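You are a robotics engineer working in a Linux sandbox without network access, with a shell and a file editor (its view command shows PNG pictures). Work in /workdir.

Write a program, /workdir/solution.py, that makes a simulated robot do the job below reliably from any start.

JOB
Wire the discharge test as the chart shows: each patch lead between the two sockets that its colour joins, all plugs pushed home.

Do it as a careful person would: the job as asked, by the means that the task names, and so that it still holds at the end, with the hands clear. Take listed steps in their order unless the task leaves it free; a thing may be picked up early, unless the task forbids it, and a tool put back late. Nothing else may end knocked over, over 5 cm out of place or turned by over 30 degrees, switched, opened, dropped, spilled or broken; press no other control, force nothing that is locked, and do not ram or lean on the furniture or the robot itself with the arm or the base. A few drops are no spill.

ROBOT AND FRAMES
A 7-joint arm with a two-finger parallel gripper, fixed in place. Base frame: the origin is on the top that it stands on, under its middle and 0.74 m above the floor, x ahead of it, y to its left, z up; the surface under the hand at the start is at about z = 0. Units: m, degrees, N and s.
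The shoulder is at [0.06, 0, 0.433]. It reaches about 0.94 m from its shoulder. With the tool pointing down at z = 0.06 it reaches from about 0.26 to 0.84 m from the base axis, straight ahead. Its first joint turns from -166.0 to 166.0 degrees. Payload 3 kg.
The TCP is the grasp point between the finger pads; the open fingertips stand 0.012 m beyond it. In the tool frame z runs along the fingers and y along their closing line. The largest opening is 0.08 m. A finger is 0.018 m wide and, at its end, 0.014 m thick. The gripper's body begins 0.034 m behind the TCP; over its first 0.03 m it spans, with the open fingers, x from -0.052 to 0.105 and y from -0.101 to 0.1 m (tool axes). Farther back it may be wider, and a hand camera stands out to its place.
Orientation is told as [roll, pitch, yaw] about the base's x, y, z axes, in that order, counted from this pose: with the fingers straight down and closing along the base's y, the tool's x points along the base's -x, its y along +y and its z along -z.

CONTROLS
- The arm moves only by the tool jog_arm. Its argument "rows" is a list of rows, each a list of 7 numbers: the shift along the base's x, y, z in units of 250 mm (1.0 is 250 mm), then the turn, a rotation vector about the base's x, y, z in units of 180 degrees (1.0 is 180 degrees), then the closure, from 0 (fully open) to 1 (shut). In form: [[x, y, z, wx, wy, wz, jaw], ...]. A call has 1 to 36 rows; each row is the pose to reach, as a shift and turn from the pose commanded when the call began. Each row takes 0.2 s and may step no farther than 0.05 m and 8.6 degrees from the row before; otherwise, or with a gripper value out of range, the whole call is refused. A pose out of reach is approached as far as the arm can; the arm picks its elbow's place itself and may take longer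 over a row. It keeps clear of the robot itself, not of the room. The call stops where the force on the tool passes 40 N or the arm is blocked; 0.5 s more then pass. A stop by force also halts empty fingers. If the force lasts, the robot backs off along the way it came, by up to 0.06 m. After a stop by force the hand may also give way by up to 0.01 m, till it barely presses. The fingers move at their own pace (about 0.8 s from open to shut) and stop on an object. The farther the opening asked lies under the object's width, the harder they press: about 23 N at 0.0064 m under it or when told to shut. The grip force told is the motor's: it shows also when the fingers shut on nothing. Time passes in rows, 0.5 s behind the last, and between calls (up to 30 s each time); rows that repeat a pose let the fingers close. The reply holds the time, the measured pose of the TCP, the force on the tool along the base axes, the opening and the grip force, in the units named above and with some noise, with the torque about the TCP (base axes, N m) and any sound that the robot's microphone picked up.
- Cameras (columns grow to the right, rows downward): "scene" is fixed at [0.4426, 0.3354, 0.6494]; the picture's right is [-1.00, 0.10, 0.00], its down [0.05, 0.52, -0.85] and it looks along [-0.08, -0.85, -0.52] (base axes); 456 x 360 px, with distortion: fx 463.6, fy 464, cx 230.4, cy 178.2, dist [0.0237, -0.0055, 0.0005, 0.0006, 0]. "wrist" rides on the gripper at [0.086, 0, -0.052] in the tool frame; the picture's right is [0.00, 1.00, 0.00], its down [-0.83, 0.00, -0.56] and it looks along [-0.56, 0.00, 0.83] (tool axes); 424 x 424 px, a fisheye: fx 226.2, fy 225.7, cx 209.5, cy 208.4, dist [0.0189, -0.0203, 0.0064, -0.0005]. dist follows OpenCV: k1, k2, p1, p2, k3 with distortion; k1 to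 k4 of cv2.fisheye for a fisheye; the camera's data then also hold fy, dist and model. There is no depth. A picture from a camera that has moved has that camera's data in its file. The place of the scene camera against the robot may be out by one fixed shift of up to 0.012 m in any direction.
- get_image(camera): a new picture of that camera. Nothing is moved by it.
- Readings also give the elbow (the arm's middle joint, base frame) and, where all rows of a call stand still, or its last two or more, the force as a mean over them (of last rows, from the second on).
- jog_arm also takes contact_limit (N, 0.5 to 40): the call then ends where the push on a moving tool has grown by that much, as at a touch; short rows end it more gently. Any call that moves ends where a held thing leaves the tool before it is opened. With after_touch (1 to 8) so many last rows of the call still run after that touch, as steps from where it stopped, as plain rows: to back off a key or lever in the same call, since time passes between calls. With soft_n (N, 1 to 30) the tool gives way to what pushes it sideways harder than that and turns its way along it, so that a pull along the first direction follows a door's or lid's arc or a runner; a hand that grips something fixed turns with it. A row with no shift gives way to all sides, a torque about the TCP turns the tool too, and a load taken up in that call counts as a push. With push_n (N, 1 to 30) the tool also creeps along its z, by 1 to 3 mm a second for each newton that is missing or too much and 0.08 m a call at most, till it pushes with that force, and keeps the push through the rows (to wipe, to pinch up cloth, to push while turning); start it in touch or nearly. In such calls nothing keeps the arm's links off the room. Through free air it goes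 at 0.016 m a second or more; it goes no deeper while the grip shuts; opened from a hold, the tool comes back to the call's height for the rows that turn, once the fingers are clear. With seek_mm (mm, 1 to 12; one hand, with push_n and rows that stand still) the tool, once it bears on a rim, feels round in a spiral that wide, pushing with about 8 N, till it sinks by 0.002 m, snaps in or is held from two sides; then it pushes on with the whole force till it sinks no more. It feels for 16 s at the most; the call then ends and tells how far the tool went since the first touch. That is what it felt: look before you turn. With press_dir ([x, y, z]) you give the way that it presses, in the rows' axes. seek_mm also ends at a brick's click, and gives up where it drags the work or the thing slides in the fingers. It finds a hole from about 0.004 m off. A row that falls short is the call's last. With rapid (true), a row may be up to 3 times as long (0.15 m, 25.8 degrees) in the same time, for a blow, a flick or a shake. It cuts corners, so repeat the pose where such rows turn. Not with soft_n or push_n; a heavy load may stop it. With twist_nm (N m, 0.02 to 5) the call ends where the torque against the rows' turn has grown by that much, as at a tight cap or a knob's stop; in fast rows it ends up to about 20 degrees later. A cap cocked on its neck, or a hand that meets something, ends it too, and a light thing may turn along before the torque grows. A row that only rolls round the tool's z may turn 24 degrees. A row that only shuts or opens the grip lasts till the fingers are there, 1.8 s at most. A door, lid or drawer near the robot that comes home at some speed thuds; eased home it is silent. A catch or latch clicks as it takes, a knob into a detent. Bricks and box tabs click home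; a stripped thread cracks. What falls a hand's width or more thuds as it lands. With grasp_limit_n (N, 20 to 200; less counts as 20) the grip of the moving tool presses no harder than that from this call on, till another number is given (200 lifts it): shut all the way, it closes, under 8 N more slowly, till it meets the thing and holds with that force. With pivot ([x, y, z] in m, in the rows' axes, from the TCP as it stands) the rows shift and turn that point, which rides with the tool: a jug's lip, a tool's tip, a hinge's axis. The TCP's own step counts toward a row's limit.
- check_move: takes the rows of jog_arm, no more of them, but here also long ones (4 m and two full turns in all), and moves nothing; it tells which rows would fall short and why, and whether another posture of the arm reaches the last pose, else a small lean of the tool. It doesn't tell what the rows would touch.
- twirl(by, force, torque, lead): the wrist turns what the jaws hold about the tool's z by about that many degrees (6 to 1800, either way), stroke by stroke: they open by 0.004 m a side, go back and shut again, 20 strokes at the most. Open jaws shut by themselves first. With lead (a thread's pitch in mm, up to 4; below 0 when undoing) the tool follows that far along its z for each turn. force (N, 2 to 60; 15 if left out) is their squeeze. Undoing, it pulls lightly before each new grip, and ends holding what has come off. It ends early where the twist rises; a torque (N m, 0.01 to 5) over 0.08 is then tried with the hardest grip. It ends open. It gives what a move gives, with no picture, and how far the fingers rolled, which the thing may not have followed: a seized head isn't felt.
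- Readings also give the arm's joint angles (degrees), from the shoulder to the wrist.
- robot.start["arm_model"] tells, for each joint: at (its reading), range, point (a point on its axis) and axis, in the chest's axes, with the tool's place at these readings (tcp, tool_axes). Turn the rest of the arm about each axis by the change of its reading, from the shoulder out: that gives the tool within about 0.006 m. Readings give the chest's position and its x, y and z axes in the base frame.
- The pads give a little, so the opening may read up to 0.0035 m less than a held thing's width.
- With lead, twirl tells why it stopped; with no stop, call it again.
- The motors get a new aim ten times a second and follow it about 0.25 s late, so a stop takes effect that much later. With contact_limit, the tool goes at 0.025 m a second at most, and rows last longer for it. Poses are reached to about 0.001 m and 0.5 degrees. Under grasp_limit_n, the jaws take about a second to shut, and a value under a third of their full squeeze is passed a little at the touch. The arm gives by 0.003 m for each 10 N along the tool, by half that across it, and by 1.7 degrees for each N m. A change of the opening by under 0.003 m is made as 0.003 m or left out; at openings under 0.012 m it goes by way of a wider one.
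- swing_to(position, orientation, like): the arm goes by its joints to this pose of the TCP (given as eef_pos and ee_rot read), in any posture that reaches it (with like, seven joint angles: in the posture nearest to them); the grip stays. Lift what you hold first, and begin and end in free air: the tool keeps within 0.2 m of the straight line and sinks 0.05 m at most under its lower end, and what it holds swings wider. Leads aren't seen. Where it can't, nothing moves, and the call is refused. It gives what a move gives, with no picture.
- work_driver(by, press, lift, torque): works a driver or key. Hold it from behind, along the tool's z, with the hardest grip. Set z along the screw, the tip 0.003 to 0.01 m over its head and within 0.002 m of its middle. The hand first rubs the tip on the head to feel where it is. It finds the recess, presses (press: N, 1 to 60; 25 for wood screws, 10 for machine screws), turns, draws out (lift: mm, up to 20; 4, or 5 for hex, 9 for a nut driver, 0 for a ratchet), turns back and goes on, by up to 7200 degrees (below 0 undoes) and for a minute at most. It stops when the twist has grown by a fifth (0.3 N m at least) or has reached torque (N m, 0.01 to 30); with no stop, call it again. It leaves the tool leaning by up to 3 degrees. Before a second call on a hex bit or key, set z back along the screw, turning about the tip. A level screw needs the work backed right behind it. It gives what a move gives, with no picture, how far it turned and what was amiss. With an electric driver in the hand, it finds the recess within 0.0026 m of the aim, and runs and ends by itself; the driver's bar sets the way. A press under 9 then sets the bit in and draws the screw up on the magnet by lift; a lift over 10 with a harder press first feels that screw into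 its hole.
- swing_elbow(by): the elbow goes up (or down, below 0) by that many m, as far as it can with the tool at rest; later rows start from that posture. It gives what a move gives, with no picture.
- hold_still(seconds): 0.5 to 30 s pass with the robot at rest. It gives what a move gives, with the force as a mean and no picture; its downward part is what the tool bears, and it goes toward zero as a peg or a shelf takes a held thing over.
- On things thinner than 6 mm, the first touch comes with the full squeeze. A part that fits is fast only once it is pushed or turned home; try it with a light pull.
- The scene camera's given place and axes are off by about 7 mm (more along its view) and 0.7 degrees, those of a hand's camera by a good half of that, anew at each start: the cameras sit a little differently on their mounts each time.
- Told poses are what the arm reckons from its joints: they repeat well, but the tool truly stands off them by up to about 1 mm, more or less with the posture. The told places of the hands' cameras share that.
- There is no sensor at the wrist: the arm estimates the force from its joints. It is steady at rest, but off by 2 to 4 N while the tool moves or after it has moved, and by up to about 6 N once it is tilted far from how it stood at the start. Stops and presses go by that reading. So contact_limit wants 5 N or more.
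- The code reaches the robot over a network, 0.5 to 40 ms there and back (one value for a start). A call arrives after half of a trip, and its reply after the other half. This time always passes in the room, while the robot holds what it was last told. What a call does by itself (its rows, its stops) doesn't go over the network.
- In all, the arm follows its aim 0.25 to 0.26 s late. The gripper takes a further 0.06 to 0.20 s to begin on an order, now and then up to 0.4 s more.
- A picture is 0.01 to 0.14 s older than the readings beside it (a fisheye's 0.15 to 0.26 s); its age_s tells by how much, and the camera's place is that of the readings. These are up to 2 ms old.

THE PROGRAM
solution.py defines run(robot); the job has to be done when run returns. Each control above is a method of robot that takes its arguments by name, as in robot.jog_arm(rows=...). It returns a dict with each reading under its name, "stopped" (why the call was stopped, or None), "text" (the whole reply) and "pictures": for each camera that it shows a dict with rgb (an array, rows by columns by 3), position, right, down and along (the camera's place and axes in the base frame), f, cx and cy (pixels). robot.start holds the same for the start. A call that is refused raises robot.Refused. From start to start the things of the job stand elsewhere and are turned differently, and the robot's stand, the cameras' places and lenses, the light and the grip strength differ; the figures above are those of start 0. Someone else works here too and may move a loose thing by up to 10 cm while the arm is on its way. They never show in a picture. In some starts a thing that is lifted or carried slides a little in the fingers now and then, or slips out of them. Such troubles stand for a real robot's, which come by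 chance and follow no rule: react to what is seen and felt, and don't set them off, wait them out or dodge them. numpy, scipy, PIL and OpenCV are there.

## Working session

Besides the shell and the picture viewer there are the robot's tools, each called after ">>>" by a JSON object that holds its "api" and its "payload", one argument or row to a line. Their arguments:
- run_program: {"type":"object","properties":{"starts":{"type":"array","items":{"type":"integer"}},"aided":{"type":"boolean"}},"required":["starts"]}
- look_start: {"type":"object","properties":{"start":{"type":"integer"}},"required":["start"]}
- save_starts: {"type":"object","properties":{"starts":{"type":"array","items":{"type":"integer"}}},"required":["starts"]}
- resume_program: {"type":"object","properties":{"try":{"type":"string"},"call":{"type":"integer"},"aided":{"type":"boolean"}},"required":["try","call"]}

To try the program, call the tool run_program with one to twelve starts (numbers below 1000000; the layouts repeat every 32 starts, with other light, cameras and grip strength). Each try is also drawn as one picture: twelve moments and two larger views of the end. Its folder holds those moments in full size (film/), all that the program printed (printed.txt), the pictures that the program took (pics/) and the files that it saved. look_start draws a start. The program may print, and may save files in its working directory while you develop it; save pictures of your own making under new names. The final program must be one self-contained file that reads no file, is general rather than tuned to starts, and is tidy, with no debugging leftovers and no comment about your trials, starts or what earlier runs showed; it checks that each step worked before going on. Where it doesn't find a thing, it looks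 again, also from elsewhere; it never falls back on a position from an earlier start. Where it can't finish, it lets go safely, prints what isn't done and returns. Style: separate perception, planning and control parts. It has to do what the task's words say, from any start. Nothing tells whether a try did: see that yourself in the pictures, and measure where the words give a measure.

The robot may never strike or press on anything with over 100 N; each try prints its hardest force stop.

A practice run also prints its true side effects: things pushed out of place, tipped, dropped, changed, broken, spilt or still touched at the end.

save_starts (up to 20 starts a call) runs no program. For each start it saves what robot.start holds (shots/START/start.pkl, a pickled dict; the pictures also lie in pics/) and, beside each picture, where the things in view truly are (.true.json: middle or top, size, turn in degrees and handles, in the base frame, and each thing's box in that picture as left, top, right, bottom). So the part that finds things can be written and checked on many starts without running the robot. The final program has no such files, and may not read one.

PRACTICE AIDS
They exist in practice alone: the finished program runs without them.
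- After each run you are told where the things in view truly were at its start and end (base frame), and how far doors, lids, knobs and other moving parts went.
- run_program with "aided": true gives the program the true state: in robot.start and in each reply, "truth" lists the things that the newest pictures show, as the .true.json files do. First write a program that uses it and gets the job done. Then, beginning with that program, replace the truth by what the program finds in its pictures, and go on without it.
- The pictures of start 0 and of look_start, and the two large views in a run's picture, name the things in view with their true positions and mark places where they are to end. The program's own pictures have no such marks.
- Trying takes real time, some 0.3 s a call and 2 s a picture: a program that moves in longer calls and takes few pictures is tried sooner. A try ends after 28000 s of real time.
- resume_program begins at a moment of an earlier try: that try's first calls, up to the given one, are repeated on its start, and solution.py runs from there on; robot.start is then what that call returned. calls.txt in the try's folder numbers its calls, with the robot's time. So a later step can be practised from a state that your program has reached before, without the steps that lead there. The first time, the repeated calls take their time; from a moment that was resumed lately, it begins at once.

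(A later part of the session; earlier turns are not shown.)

```bash
cd /workdir && cat src/parts/4b_job.py
```

```text
def at(x, y, z, **turns):
    return Pose(np.array([x, y, z]), **turns)


SEARCH_HEIGHT = 0.48    # of the TCP while the boxes are looked for
TRAVEL_HEIGHT = 0.1     # of the empty hand's TCP between steps
CARRY_HEIGHT = 0.078    # a held plug then passes over the seated ones
SHEDDING_HEIGHT = 0.06  # the jaws can open fully here, and so lose what has caught in them
CARRY_LANE = -0.09      # the x along which plugs are carried past the boxes
MOUTH_DISTANCE = 0.05   # of the TCP from a socket, when the held plug's pin is well clear of it
PUSH_OPENING = 0.008    # lets a plug's cord pass, but not its body
HOME_GAP = 0.002        # a plug that hasn't snapped in stands out at least twice as far
SNAG_FORCE = 14.0
MOST_STEPS = 90
MOST_SETBACKS = 15      # in a row
MOST_PUSHES = 3


def looking_down(x, y, z):
    """A pose from which the camera looks almost straight down; near the robot, it leans away from it."""
    return at(x, y, z, pitch=20.0, roll=-15.0 if y < -0.1 else 0.0)


REST_POSE = at(-0.12, 0.0, 0.3)
ROW_VIEWS = [at(-0.07, 0.0, 0.2), at(-0.1, 0.06, 0.24), at(-0.1, -0.06, 0.26, pitch=10.0)]
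SOCKET_VIEWS = [at(-0.1, -0.14, 0.12), at(-0.04, -0.14, 0.1, yaw=50.0), at(-0.05, 0.0, 0.1, yaw=-25.0),
                at(-0.07, 0.0, 0.085, pitch=-15.0), at(-0.06, 0.14, 0.085), at(-0.03, 0.14, 0.1, yaw=50.0),
                *[looking_down(-0.07, y, 0.17) for y in (0.16, 0.0, -0.16)]]
CHART_VIEWS = [at(x, y, z, pitch=pitch) for y in (0.0, 0.05, -0.05)
               for x, z, pitch in ((0.02, 0.24, -25.0), (0.0, 0.22, -35.0))]
TABLE_VIEWS = [looking_down(-0.085, y, 0.17) for y in (-0.17, 0.0, 0.16)]
MORE_TABLE_VIEWS = [looking_down(x, y, 0.15) for x, y in ((0.03, 0.18), (-0.15, 0.15), (-0.15, 0.0), (-0.15, -0.15),
                                                          (0.03, -0.17), (0.03, 0.0))]
SEAT_VIEWS = [looking_down(0.03, y, 0.13) for y in (-0.17, -0.065, 0.06, 0.17)]


class Eyes:
    """Takes the hand camera to where it sees what the job needs to know."""

    def __init__(self, arm):
        self.arm = arm
        self.bench = None

    def shot_from(self, pose):
        self.arm.unwind(REST_POSE)
        upright_first = [replace(pose, pitch=0.0)] if abs(self.arm.pose.pitch) < 5.0 else []
        if not self.arm.push(*upright_first, pose, step=0.04, rest=2):
            self.arm.jog([self.arm.pose] * 2)
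        return self.arm.shoot()

    def view_here(self):
        return View(self.arm.shoot(), self.bench)

    def views_from(self, poses):
        """Views from these poses, taken with open jaws and from the nearer end on."""
        self.arm.rise(TRAVEL_HEIGHT)
        self.arm.opening = FULL_OPENING
        ends = [np.linalg.norm(pose.position - self.arm.pose.position) for pose in (poses[0], poses[-1])]
        return [View(self.shot_from(pose), self.bench) for pose in poses[::1 if ends[0] < ends[1] else -1]]

    def find_boxes(self):
        """Sets the arm's frame roughly; if the scene camera doesn't show the boxes, the hand goes elsewhere."""
        frame, start = find_row(self.arm.shoot("scene").picture), self.arm.pose.at_height(SEARCH_HEIGHT)
        for yaw in (0.0, 70.0, -70.0, 140.0):
            if frame is None:
                self.arm.push(replace(start, yaw=start.yaw + yaw), rest=2)
                frame = find_row(self.arm.shoot("scene").picture) or find_row(self.arm.shoot().picture)
        if frame is None:
            raise Setback("the boxes weren't found")
        self.arm.frame = frame

    def measure_sockets(self):
        """Sets the bench, and the arm's frame exactly."""
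        for attempt, pose in enumerate(ROW_VIEWS):
            self.arm.move(REST_POSE)
            frame = find_row_near(self.shot_from(pose).picture, self.arm.frame)
            if frame is not None:
                self.arm.frame = frame
                shift = attempt * np.array([-0.01, 0.015, 0.01])
                self.bench = measure_bench([self.shot_from(view.shifted(shift)) for view in SOCKET_VIEWS], frame)
            if self.bench is not None:
                self.arm.frame = self.bench.frame
                return
        raise Setback("the sockets couldn't be measured")

    def read_wiring(self):
        """What the chart shows, as two views of it agree."""
        readings = []
        for pose in CHART_VIEWS:
            wiring = read_chart(View(self.shot_from(pose), self.bench))
            if wiring is not None and wiring in readings:
                return wiring
            readings.append(wiring)
        raise Setback("the chart couldn't be read")

    def survey(self, wiring, seated, closely):
        """The loose plugs and the map of the table. A plug that doesn't show is guessed from its cord."""
        sitting = [seated_plug(colour, self.bench.sockets[socket])
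                   for colour in COLOURS for socket in seated & set(wiring[colour])]
        wanted = {colour: len(set(wiring[colour]) - seated) for colour in COLOURS}
        views = []
        for poses in (TABLE_VIEWS, MORE_TABLE_VIEWS):
            views += self.views_from(poses)
            table = TableMap(views, sitting)
            loose = {colour: table.loose_plugs(colour)[:count] for colour, count in wanted.items() if count}
            all_found = all(len(plugs) == wanted[colour] for colour, plugs in loose.items())
            may_be_shadow = any(plug.score < 0.8 for plug in loose.get("black", []))
            if all_found and not may_be_shadow and not closely:
                break
        for colour, plugs in loose.items():
            for _ in range(wanted[colour] - len(plugs)):
                known = [plug.centre for plug in plugs + sitting if plug.colour == colour]
                guess = table.cord_end(colour, known[0] if known else None)
                plugs += [guess] if guess else []
        return [plug for plugs in loose.values() for plug in plugs], table

    def seat_gaps(self, wiring):
        """For each socket that holds a plug of its colour, how far that is from home.

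        What most plugs have in common, within the camera's error, isn't counted as a gap."""
        views = self.views_from(SEAT_VIEWS)
        gaps = {socket: seat_gap(views, colour, self.bench.sockets[socket])
                for colour in COLOURS for socket in wiring[colour]}
        gaps = {socket: gap for socket, gap in gaps.items() if gap is not None}
        in_common = min(np.median([0.0, *gaps.values()]), 0.001)
        return {socket: gap - in_common for socket, gap in gaps.items()}


class Hand:
    """Takes, carries, lays down and plugs in; each move is checked by sight or by feel."""

    def __init__(self, arm, eyes):
        self.arm, self.eyes = arm, eyes
        self.taken_at = self.release = None
        self.in_doubt = False
        self.free_force = 0.0
        self.rolls = []

    def do(self, step):
        """Does a step. in_doubt then tells that a plug wasn't heard to snap in, or may have been pulled out."""
        if step.by_cord:
            self.drag(step)
        elif step.socket is None:
            self.pick(step)
            self.lay_down(step.release)
        else:
            self.in_doubt = not (self.insert(self.pick(step), step.socket) or self.push_home(step.socket, 0.007))

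    # ---- On the table

    def travel_to(self, pose, opening):
        self.arm.rise(TRAVEL_HEIGHT)
        self.arm.unwind(REST_POSE)
        self.arm.opening = opening
        self.arm.move(replace(self.arm.pose, pitch=0.0), pose.at_height(TRAVEL_HEIGHT), pose, step=0.04, rest=2)

    def hover(self, grasp):
        """Brings the ready fingers over a grasp, and gives the map of the table seen from there."""
        self.travel_to(grasp.pose.at_height(CARRY_HEIGHT), grasp.opening)
        return TableMap([self.eyes.view_here()])

    def lower_to(self, pose):
        """Goes down to a pose, the last part gently; gives how far above it the tool stopped."""
        self.arm.move(pose.shifted(0.024 * UP), step=0.025)
        self.arm.push(pose, step=0.004, contact_limit=9.0)
        return self.arm.measured.position[2] - pose.position[2]

    def reach_down_to(self, pose):
        if self.lower_to(pose) > 0.0025:
            raise Setback("something was in the fingers' way")

    def check_grip(self, least=PLUG_WIDTH - 0.003, most=PLUG_WIDTH * np.sqrt(2.0)):
        if not least < self.arm.width < most:
            raise Setback(f"the jaws stand at {1000 * self.arm.width:.1f} mm")

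    def let_go(self, play):
        self.arm.set_opening(min(self.arm.width + play, FULL_OPENING))
        self.release = None

    def pick(self, step):
        """Takes a plug up; gives it as it would lie with the hand upright at the origin."""
        table = self.hover(step.grasp)
        seen = replace(step.plug, centre=step.plug.centre * [1, 1, 0] + resting_height(step.plug) * UP)
        plug = fit_plug(seen, table.evidence[seen.colour], (0.004, 0.004, 0.0, 8.0, 0.0))
        shift, turn = plug.centre - seen.centre, plug.heading - seen.heading
        if plug.score < 0.5 or np.linalg.norm(shift) > 0.006 or abs(turn) > 12.0:
            raise Setback("the plug isn't where it was seen")
        pose = step.grasp.pose.shifted(shift)
        self.reach_down_to(pose)
        self.arm.set_opening(0.0)
        self.check_grip()
        self.taken_at, self.release = pose, step.release
        hand = pose.axes @ FINGERS_DOWN
        offset, pin = (plug.centre - self.arm.measured.position) @ hand, plug.axes[:, 0] @ hand
        self.arm.move(pose.at_height(CARRY_HEIGHT), step=0.02, contact_limit=SNAG_FORCE)
        self.check_grip()
        return Plug(plug.colour, offset * [1, 0, 1], rise=np.degrees(np.arcsin(pin[2])))

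    def carry_to(self, pose):
        """Brings a held plug over a pose, keeping it away from the boxes."""
        ends = self.arm.pose.at_height(CARRY_HEIGHT), pose.at_height(CARRY_HEIGHT)
        in_lane = [end.shifted(min(CARRY_LANE - end.position[0], 0.0) * AHEAD) for end in ends]
        self.arm.move(ends[0], *in_lane, ends[1], step=0.025, contact_limit=SNAG_FORCE)

    def lay_down(self, pose):
        self.carry_to(pose)
        self.lower_to(pose)
        self.let_go(0.02)
        self.arm.rise(SHEDDING_HEIGHT)
        self.arm.set_opening(FULL_OPENING)

    def feel_table(self, pose):
        """Touches the table lightly; gives the pose with the fingertips just over it."""
        self.reach_down_to(pose.shifted(0.003 * UP))
        self.arm.push(pose.shifted(-0.006 * UP), step=0.0005, contact_limit=6.0)
        if abs(self.arm.measured.position[2] - FINGER_OVERHANG) > 0.0025:
            raise Setback("the fingers didn't meet the table")
        return pose.at_height(self.arm.measured.position[2] + 0.0008)

    def drag(self, step):
        pose = step.grasp.pose
        across = pose.position + np.outer(np.linspace(-0.005, 0.005, 11), direction(pose.yaw + 90.0))
        table = self.hover(step.grasp)
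        if table.value(table.colours[step.plug.colour], across).max() < 0.4:
            raise Setback("the cord isn't where it was seen")
        self.arm.settle(self.feel_table(pose))
        self.arm.set_opening(0.0)
        self.check_grip(0.0015, 2 * CORD_WIDTH + 0.001)
        self.arm.push(pose.at_height(step.release.position[2]), step.release, step=0.005, contact_limit=12.0)
        self.let_go(0.025)

    # ---- At the sockets

    def reaches(self, place, roll):
        """Whether the arm gets all the way to the socket at this place, with the hand rolled about the pin."""
        lean = turned(roll * AHEAD) @ UP
        poses = [Pose(place + 0.006 * lean - distance * AHEAD, roll=roll) for distance in (0.064, 0.042, 0.02)]
        return (all(within_reach(pose.position, 0.0, self.arm.frame, lean) for pose in poses)
                and self.arm.can_reach([poses[0].at_height(0.2), *poses]))

    def least_roll(self, place):
        """The least roll that brings the socket at this place into reach and the hand clear of the robot."""
        rolls = np.sign(place[1]) * np.array([0.0, 5.0, 10.0, 14.0, 18.0, 22.0, 26.0])
        return next((roll for roll in rolls if self.reaches(place, roll)), rolls[-1])

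    def choose_rolls(self):
        self.arm.move(REST_POSE)
        self.rolls = [self.least_roll(place) for place in self.eyes.bench.sockets]

    def at_socket(self, socket):
        return Pose(self.eyes.bench.sockets[socket], roll=self.rolls[socket])

    def change_lane(self, pose):
        """If a pose lies to one side, goes over the seated plugs to above it."""
        if abs(pose.position[1] - self.arm.pose.position[1]) > 0.008:
            self.arm.move(self.arm.pose.at_height(CARRY_HEIGHT), pose.at_height(CARRY_HEIGHT), step=0.025)

    def back_off(self):
        beyond = self.arm.pose.position[0] + MOUTH_DISTANCE
        if beyond > 0.0 and self.arm.pose.position[2] < CARRY_HEIGHT - 0.01:
            self.arm.move(self.arm.pose.shifted(-beyond * AHEAD), step=0.01)

    def line_up(self, held, socket):
        """Looks how the plug lies in the fingers; gives the pose that puts its tip at the socket."""
        look_out = line_up_pose(self.eyes.bench.sockets[socket], self.arm.frame)
        self.arm.move(replace(look_out, roll=self.arm.pose.roll), look_out, step=0.02, rest=2)
        self.check_grip()
        tcp, on_edge = self.arm.measured.position, self.arm.width > 1.12 * PLUG_WIDTH
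        as_taken = replace(held, centre=tcp + held.centre, roll=45.0 * on_edge)
        as_seen = held_plug(self.eyes.view_here(), as_taken)
        plug = as_seen if as_seen.score > 0.6 else as_taken
        if not -33.0 < plug.rise < 11.0 or not 0.003 < tcp[2] - plug.centre[2] < 0.015:
            raise Setback("the plug lies badly in the fingers")
        tip = replace(plug, heading=0.0).along(PLUG_LENGTH / 2 + PIN_LENGTH) - tcp
        pose = replace(self.at_socket(socket), pitch=np.clip(plug.rise, -28.0, 7.0))
        return pose.shifted(-pose.axes @ FINGERS_DOWN @ tip)

    def get_set(self, pose):
        self.arm.settle(pose)
        self.free_force = self.arm.force[0]

    @property
    def pushing_force(self):
        return self.free_force - self.arm.force[0]

    def is_inside(self, mouth):
        """Whether the pin has gone farther from its pose at the socket's mouth than a miss lets it."""
        return self.arm.measured.position[0] - mouth.position[0] > 0.0095

    def slides_in(self, pose):
        """Moves the pin on from the socket's mouth; tells whether it went in."""
        self.get_set(pose.shifted(-0.005 * AHEAD))
        start = self.arm.pose
        for way, most in ((0.01, 9.0), (0.014, 12.0), (0.02, 15.0)):
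            if not self.arm.push(start.shifted(way * AHEAD), step=0.002, rest=2) or self.pushing_force > most:
                break
        return self.is_inside(pose)

    def feels_way_in(self, pose):
        """Lets the pin feel round for the hole; tells whether it sank in."""
        self.get_set(pose.shifted(-0.008 * AHEAD))
        ahead = self.arm.frame.axes[:, 0]
        self.arm.jog([self.arm.pose] * 2, push_n=10.0, seek_mm=6.0, press_dir=ahead.tolist())
        return np.dot(self.arm.reply.get("the tool went since the first touch", np.zeros(3)), ahead) > 0.005

    def press(self, farthest, most):
        """Pushes on in small steps till the plug is home, then eases off; tells whether it snapped in."""
        start, snapped = self.arm.pose, "snap" in self.arm.reply["text"]
        for way in np.arange(0.002, farthest - start.position[0], 0.002):
            went = self.arm.push(start.shifted(way * AHEAD), step=0.003)
            snapped |= "snap" in self.arm.reply["text"]
            if not went or self.pushing_force > (16.0 if snapped else most):
                break
        self.arm.push(self.arm.pose.shifted((self.arm.measured.position[0] - self.arm.pose.position[0]) * AHEAD))
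        return snapped

    def insert(self, held, socket):
        """Puts a held plug into a socket and lets go of it; tells whether it snapped in."""
        look_out = line_up_pose(self.eyes.bench.sockets[socket], self.arm.frame)
        self.carry_to(look_out)
        for attempt in (self.slides_in, self.feels_way_in, self.feels_way_in):
            pose = self.line_up(held, socket)
            self.change_lane(pose.shifted(-0.012 * AHEAD))
            self.arm.move(replace(self.arm.pose, roll=pose.roll), pose.shifted(-0.012 * AHEAD), step=0.02, rest=0)
            self.in_doubt = True
            if attempt(pose):
                self.check_grip()
                snapped = self.press(-0.011, 20.0)
                if self.is_inside(pose):
                    self.let_go(0.01)
                    return snapped
            self.back_off()
            self.change_lane(look_out)
        raise Setback("the plug didn't go in")

    def behind(self, socket, gap):
        """The pose at which the fingers touch the back of a plug that is this far from home."""
        pose = self.at_socket(socket)
        return pose.shifted(-0.008 * pose.axes[:, 2] - (PLUG_LENGTH + FINGER_WIDTH / 2 + gap) * AHEAD)

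    def push_home(self, socket, gap):
        """Pushes the plug between the open fingers home from behind; tells whether it snapped in."""
        self.get_set(self.behind(socket, gap + 0.008))
        self.arm.set_opening(PUSH_OPENING)
        snapped = self.press(self.behind(socket, -0.012).position[0], 32.0)
        self.arm.move(self.behind(socket, 0.008), step=0.005)
        self.let_go(0.012)
        self.arm.rise(TRAVEL_HEIGHT)
        return snapped

    def push_again(self, socket, gap):
        pose = self.behind(socket, gap + 0.008)
        self.travel_to(pose.at_height(CARRY_HEIGHT), 0.024)
        self.reach_down_to(pose)
        self.push_home(socket, gap)

    def get_clear(self):
        """After a setback: lays a held plug down (after a snag, where it was taken), lets go and rises."""
        try:
            if self.release is not None and self.arm.width > 0.002:
                pose = self.taken_at if self.arm.cut_short else self.release
                self.back_off()
                self.lay_down(pose)
        except Setback as setback:
            print("Couldn't lay the plug down:", setback)
        if self.arm.opening <= PUSH_OPENING:
            self.let_go(0.012)
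        self.arm.rise(TRAVEL_HEIGHT)


class Job:
    """Plans and does one step after the other, till all plugs are seen to be home."""

    def __init__(self, robot):
        self.arm = Arm(robot)
        self.eyes = Eyes(self.arm)
        self.hand = Hand(self.arm, self.eyes)
        self.wiring = None
        self.seated, self.not_home = set(), set()
        self.experience = Experience()
        self.pushes = Counter()
        self.setbacks_in_a_row = 0

    def prepare(self):
        self.eyes.find_boxes()
        self.eyes.measure_sockets()
        self.wiring = self.eyes.read_wiring()
        self.hand.choose_rolls()
        self.setbacks_in_a_row = 0

    def check_seats(self):
        """Looks which plugs are in their sockets and pushes those again that aren't home; tells if none needed it."""
        gaps = self.eyes.seat_gaps(self.wiring)
        self.seated = set(gaps)
        self.not_home = {socket for socket, gap in gaps.items() if gap > HOME_GAP}
        self.hand.in_doubt = False
        to_push = [socket for socket in self.not_home if self.pushes[socket] < MOST_PUSHES]
        for socket in to_push:
            self.pushes[socket] += 1
            self.hand.push_again(socket, gaps[socket])
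        return not to_push

    def advance(self):
        loose, table = self.eyes.survey(self.wiring, self.seated, closely=self.setbacks_in_a_row > 1)
        self.experience.note_plugs(loose)
        step = Planner(self.eyes.bench, self.wiring, self.seated, loose, table, self.experience).next_step()
        if step is None:
            self.hand.in_doubt, self.experience = True, Experience()
            raise Setback("no step could be planned")
        self.experience.note_step(step)
        try:
            self.hand.do(step)
        except Setback:
            self.experience.note_failure()
            raise
        self.setbacks_in_a_row = 0
        if step.socket is not None:
            self.seated.add(step.socket)

    def wire(self):
        for _ in range(MOST_STEPS):
            try:
                if not self.hand.rolls:
                    self.prepare()
                elif len(self.seated) < len(SOCKET_OFFSETS) and not self.hand.in_doubt:
                    self.advance()
                elif self.check_seats() and len(self.seated) == len(SOCKET_OFFSETS):
                    return
            except Setback as setback:
                print("Setback:", setback)
                self.setbacks_in_a_row += 1
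                if self.setbacks_in_a_row > MOST_SETBACKS:
                    raise
                self.hand.get_clear()

    def withdraw(self):
        self.hand.get_clear()
        if self.eyes.bench is not None:
            self.arm.push(self.arm.pose.at_height(REST_POSE.position[2]), REST_POSE)

    def report(self):
        done = self.seated - self.not_home
        undone = [colour for colour in COLOURS if self.wiring is None or not done.issuperset(self.wiring[colour])]
        print(f"Not done: the {', '.join(undone)} lead(s)." if undone else "All leads are wired as the chart shows.")


def run(robot):
    job = Job(robot)
    for stage in (job.wire, job.withdraw):
        try:
            stage()
        except Exception as problem:
            print("Stopped:", repr(problem))
    job.report()
```

>>> {"api": "run_program", "payload": {
  "starts": [52,84,55,100,53,56],
  "aided": true
}}

```text
start 52: the program ran to its end; ended at 948 s after 601 calls; force stops 0; side effects: none; picture: runs/038_start52/film.png
truly, at the start (base frame, m): red patch lead middle [0.196, 0.315, 0.003]; red banana plug middle [0.284, 0.262, 0.007], turned -139.0 degrees; red banana plug middle [0.236, 0.22, 0.007], turned -139.0 degrees; yellow patch lead middle [0.44, 0.594, 0.003]; yellow banana plug middle [0.494, 0.506, 0.007], turned -167.0 degrees; yellow banana plug middle [0.431, 0.491, 0.007], turned -167.0 degrees; blue patch lead middle [0.316, 0.458, 0.003]; blue banana plug middle [0.389, 0.386, 0.007], turned -152.0 degrees; blue banana plug middle [0.333, 0.357, 0.007], turned -152.0 degrees; black patch lead middle [0.214, 0.526, 0.002]; black banana plug middle [0.149, 0.235, 0.007], turned -134.0 degrees; black banana plug middle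 [0.503, 0.602, 0.007], turned -134.0 degrees
truly, at the end (base frame, m): red patch lead middle [0.406, 0.474, 0.02]; red banana plug middle [0.499, 0.431, 0.036], turned -135.0 degrees; red banana plug middle [0.453, 0.385, 0.036], turned -135.0 degrees; yellow patch lead middle [0.318, 0.386, 0.02]; yellow banana plug middle [0.41, 0.343, 0.036], turned -135.0 degrees; yellow banana plug middle [0.364, 0.297, 0.036], turned -135.0 degrees; blue patch lead middle [0.23, 0.298, 0.02]; blue banana plug middle [0.322, 0.254, 0.036], turned -135.0 degrees; blue banana plug middle [0.276, 0.208, 0.036], turned -135.0 degrees; black patch lead middle [0.273, 0.458, 0.011]; black banana plug middle [0.234, 0.166, 0.036], turned -135.0 degrees; black banana plug middle [0.541, 0.474, 0.036], turned -135.0 degrees; wiring chart middle [0.502, 0.111, 0.133], turned -132.0 degrees
All leads are wired as the chart shows. steps 21 setbacks 1 t 948 cpu 76

start 84: the program ran to its end; ended at 1044 s after 625 calls; force stops 0; side effects: none; picture: runs/038_start84/film.png
truly, at the start (base frame, m): red patch lead middle [0.196, 0.315, 0.003]; red banana plug middle [0.284, 0.262, 0.007], turned -139.0 degrees; red banana plug middle [0.236, 0.22, 0.007], turned -139.0 degrees; yellow patch lead middle [0.44, 0.594, 0.003]; yellow banana plug middle [0.494, 0.506, 0.007], turned -167.0 degrees; yellow banana plug middle [0.431, 0.491, 0.007], turned -167.0 degrees; blue patch lead middle [0.316, 0.458, 0.003]; blue banana plug middle [0.389, 0.386, 0.007], turned -152.0 degrees; blue banana plug middle [0.333, 0.357, 0.007], turned -152.0 degrees; black patch lead middle [0.214, 0.526, 0.002]; black banana plug middle [0.149, 0.235, 0.007], turned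 -134.0 degrees; black banana plug middle [0.503, 0.602, 0.007], turned -134.0 degrees; wiring chart middle [0.502, 0.111, 0.133], turned -132.0 degrees
truly, at the end (base frame, m): red patch lead middle [0.41, 0.478, 0.02]; red banana plug middle [0.499, 0.431, 0.036], turned -135.0 degrees; red banana plug middle [0.453, 0.385, 0.036], turned -135.0 degrees; yellow patch lead middle [0.327, 0.372, 0.026]; yellow banana plug middle [0.41, 0.343, 0.036], turned -135.0 degrees; yellow banana plug middle [0.364, 0.297, 0.036], turned -135.0 degrees; blue patch lead middle [0.239, 0.285, 0.029]; blue banana plug middle [0.322, 0.254, 0.036], turned -135.0 degrees; blue banana plug middle [0.276, 0.208, 0.036], turned -135.0 degrees; black patch lead middle [0.277, 0.462, 0.012]; black banana plug middle [0.234, 0.166, 0.036], turned -135.0 degrees; black banana plug middle [0.541, 0.474, 0.036], turned -135.0 degrees; wiring chart middle [0.502, 0.111, 0.133], turned -132.0 degrees
All leads are wired as the chart shows. steps 23 setbacks 1 t 1044 cpu 84

start 55: the program ran to its end; ended at 972 s after 649 calls; force stops 0; side effects: none; picture: runs/038_start55/film.png
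truly, at the start (base frame, m): red patch lead middle [0.161, 0.426, 0.006]; red banana plug middle [0.26, 0.381, 0.007], turned -130.0 degrees; red banana plug middle [0.201, 0.333, 0.007], turned -136.0 degrees; yellow patch lead middle [0.255, 0.618, 0.004]; yellow banana plug middle [0.33, 0.547, 0.007], turned -151.0 degrees; yellow banana plug middle [0.273, 0.516, 0.007], turned -151.0 degrees; blue patch lead middle [0.24, 0.456, 0.005]; blue banana plug middle [0.341, 0.447, 0.007], turned -114.0 degrees; blue banana plug middle [0.318, 0.387, 0.007], turned -114.0 degrees; black patch lead middle [0.224, 0.44, 0.002]; black banana plug middle [0.2, 0.143, 0.007], turned -126.0 degrees; black banana plug middle [0.499, 0.555, 0.007], turned -126.0 degrees; wiring chart middle [0.487, 0.17, 0.133], turned -140.0 degrees
truly, at the end (base frame, m): red patch lead middle [0.406, 0.545, 0.02]; red banana plug middle [0.499, 0.502, 0.036], turned -135.0 degrees; red banana plug middle [0.453, 0.456, 0.036], turned -135.0 degrees; yellow patch lead middle [0.318, 0.456, 0.02]; yellow banana plug middle [0.41, 0.413, 0.036], turned -135.0 degrees; yellow banana plug middle [0.364, 0.367, 0.036], turned -135.0 degrees; blue patch lead middle [0.23, 0.369, 0.019]; blue banana plug middle [0.322, 0.325, 0.036], turned -135.0 degrees; blue banana plug middle [0.276, 0.279, 0.036], turned -135.0 degrees; black patch lead middle [0.28, 0.516, 0.011]; black banana plug middle [0.234, 0.237, 0.036], turned -135.0 degrees; black banana plug middle [0.541, 0.544, 0.036], turned -135.0 degrees; wiring chart middle [0.487, 0.17, 0.133], turned -140.0 degrees
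All leads are wired as the chart shows. steps 16 setbacks 1 t 972 cpu 126

start 100: the program ran to its end; ended at 728 s after 484 calls; force stops 0; side effects: none; picture: runs/038_start100/film.png
truly, at the start (base frame, m): red patch lead middle [0.127, 0.469, 0.003]; red banana plug middle [0.227, 0.446, 0.007], turned -122.0 degrees; red banana plug middle [0.195, 0.391, 0.007], turned -121.0 degrees; yellow patch lead middle [0.434, 0.645, 0.003]; yellow banana plug middle [0.511, 0.577, 0.007], turned -149.0 degrees; yellow banana plug middle [0.456, 0.544, 0.007], turned -149.0 degrees; blue patch lead middle [0.234, 0.458, 0.003]; blue banana plug middle [0.335, 0.44, 0.007], turned -118.0 degrees; blue banana plug middle [0.305, 0.383, 0.007], turned -118.0 degrees; black patch lead middle [0.255, 0.588, 0.002]; black banana plug middle [0.135, 0.324, 0.007], turned -142.0 degrees; black banana plug middle [0.558, 0.613, 0.007], turned -142.0 degrees; wiring chart middle [0.519, 0.193, 0.133], turned -139.0 degrees
truly, at the end (base frame, m): red patch lead middle [0.413, 0.526, 0.034]; red banana plug middle [0.499, 0.502, 0.036], turned -135.0 degrees; red banana plug middle [0.453, 0.456, 0.036], turned -135.0 degrees; yellow patch lead middle [0.318, 0.457, 0.019]; yellow banana plug middle [0.41, 0.413, 0.036], turned -135.0 degrees; yellow banana plug middle [0.364, 0.367, 0.036], turned -135.0 degrees; blue patch lead middle [0.23, 0.369, 0.019]; blue banana plug middle [0.322, 0.325, 0.036], turned -135.0 degrees; blue banana plug middle [0.276, 0.279, 0.036], turned -135.0 degrees; black patch lead middle [0.27, 0.526, 0.011]; black banana plug middle [0.234, 0.237, 0.036], turned -135.0 degrees; black banana plug middle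 [0.541, 0.544, 0.036], turned -135.0 degrees; wiring chart middle [0.519, 0.193, 0.133], turned -139.0 degrees
All leads are wired as the chart shows. steps 16 setbacks 0 t 728 cpu 54

start 53: the program ran to its end; ended at 1211 s after 741 calls; force stops 0; side effects: none; picture: runs/038_start53/film.png
truly, at the start (base frame, m): red patch lead middle [0.329, 0.013, 0.003]; red banana plug middle [0.377, -0.078, 0.007], turned -170.0 degrees; red banana plug middle [0.314, -0.089, 0.007], turned -170.0 degrees; yellow patch lead middle [0.542, 0.108, 0.006]; yellow banana plug middle [0.555, 0.005, 0.007], turned 171.0 degrees; yellow banana plug middle [0.493, 0.018, 0.007], turned 170.0 degrees; blue patch lead middle [0.599, 0.001, 0.003]; blue banana plug middle [0.649, -0.084, 0.007], turned -162.0 degrees; blue banana plug middle [0.588, -0.104, 0.007], turned -162.0 degrees; black patch lead middle [0.496, 0.078, 0.002]; black banana plug middle [0.254, -0.098, 0.007], turned -175.0 degrees; black banana plug middle [0.762, -0.056, 0.007], turned -175.0 degrees
truly, at the end (base frame, m): red patch lead middle [0.625, -0.053, 0.019]; red banana plug middle [0.657, -0.148, 0.036], turned 180.0 degrees; red banana plug middle [0.592, -0.148, 0.036], turned -180.0 degrees; yellow patch lead middle [0.495, -0.052, 0.022]; yellow banana plug middle [0.532, -0.148, 0.036], turned -180.0 degrees; yellow banana plug middle [0.467, -0.148, 0.036], turned -180.0 degrees; blue patch lead middle [0.381, -0.051, 0.022]; blue banana plug middle [0.407, -0.148, 0.036], turned -179.0 degrees; blue banana plug middle [0.343, -0.148, 0.036], turned 180.0 degrees; black patch lead middle [0.519, 0.03, 0.016]; black banana plug middle [0.282, -0.148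, 0.036], turned 0.0 degrees; black banana plug middle [0.717, -0.148, 0.036], turned 180.0 degrees; wiring chart middle [0.449, -0.382, 0.133], turned -175.0 degrees
All leads are wired as the chart shows. steps 30 setbacks 2 t 1211 cpu 101

start 56: the program ran to its end; ended at 1038 s after 665 calls; force stops 0; side effects: none; picture: runs/038_start56/film.png
truly, at the start (base frame, m): red patch lead middle [0.323, 0.301, 0.004]; red banana plug middle [0.373, 0.211, 0.007], turned -169.0 degrees; red banana plug middle [0.31, 0.199, 0.007], turned -170.0 degrees; yellow patch lead middle [0.403, 0.445, 0.008]; yellow banana plug middle [0.502, 0.416, 0.007], turned -125.0 degrees; yellow banana plug middle [0.466, 0.364, 0.007], turned -123.0 degrees; blue patch lead middle [0.401, 0.388, 0.005]; blue banana plug middle [0.46, 0.303, 0.007], turned -162.0 degrees; blue banana plug middle [0.398, 0.285, 0.007], turned -163.0 degrees; black patch lead middle [0.412, 0.393, 0.003]; black banana plug middle [0.337, 0.104, 0.007], turned -137.0 degrees; black banana plug middle [0.704, 0.457, 0.007], turned -136.0 degrees; wiring chart middle [0.643, 0.035, 0.133], turned -132.0 degrees
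truly, at the end (base frame, m): red patch lead middle [0.543, 0.362, 0.024]; red banana plug middle [0.605, 0.325, 0.036], turned 46.0 degrees; red banana plug middle [0.559, 0.279, 0.036], turned 45.0 degrees; yellow patch lead middle [0.427, 0.283, 0.02]; yellow banana plug middle [0.516, 0.237, 0.036], turned -135.0 degrees; yellow banana plug middle [0.47, 0.191, 0.036], turned -135.0 degrees; blue patch lead middle [0.337, 0.192, 0.02]; blue banana plug middle [0.428, 0.148, 0.036], turned -135.0 degrees; blue banana plug middle [0.382, 0.102, 0.036], turned -135.0 degrees; black patch lead middle [0.439, 0.319, 0.011]; black banana plug middle [0.34, 0.06, 0.036], turned -135.0 degrees; black banana plug middle [0.647, 0.368, 0.036], turned -135.0 degrees; wiring chart middle [0.643, 0.035, 0.133], turned -132.0 degrees
All leads are wired as the chart shows. steps 22 setbacks 1 t 1038 cpu 86
```

```bash
cd /workdir && for s in 52 84 55 100 53 56; do echo == $s; grep -n -i -E "setback|gaps|roll" runs/038_start$s/printed.txt | cut -c1-260 | head -12; done
```

```text
== 52
1:All leads are wired as the chart shows. steps 21 setbacks 1 t 948 cpu 76
== 84
1:All leads are wired as the chart shows. steps 23 setbacks 1 t 1044 cpu 84
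== 55
1:All leads are wired as the chart shows. steps 16 setbacks 1 t 972 cpu 126
== 100
1:All leads are wired as the chart shows. steps 16 setbacks 0 t 728 cpu 54
== 53
1:All leads are wired as the chart shows. steps 30 setbacks 2 t 1211 cpu 101
== 56
1:All leads are wired as the chart shows. steps 22 setbacks 1 t 1038 cpu 86
```

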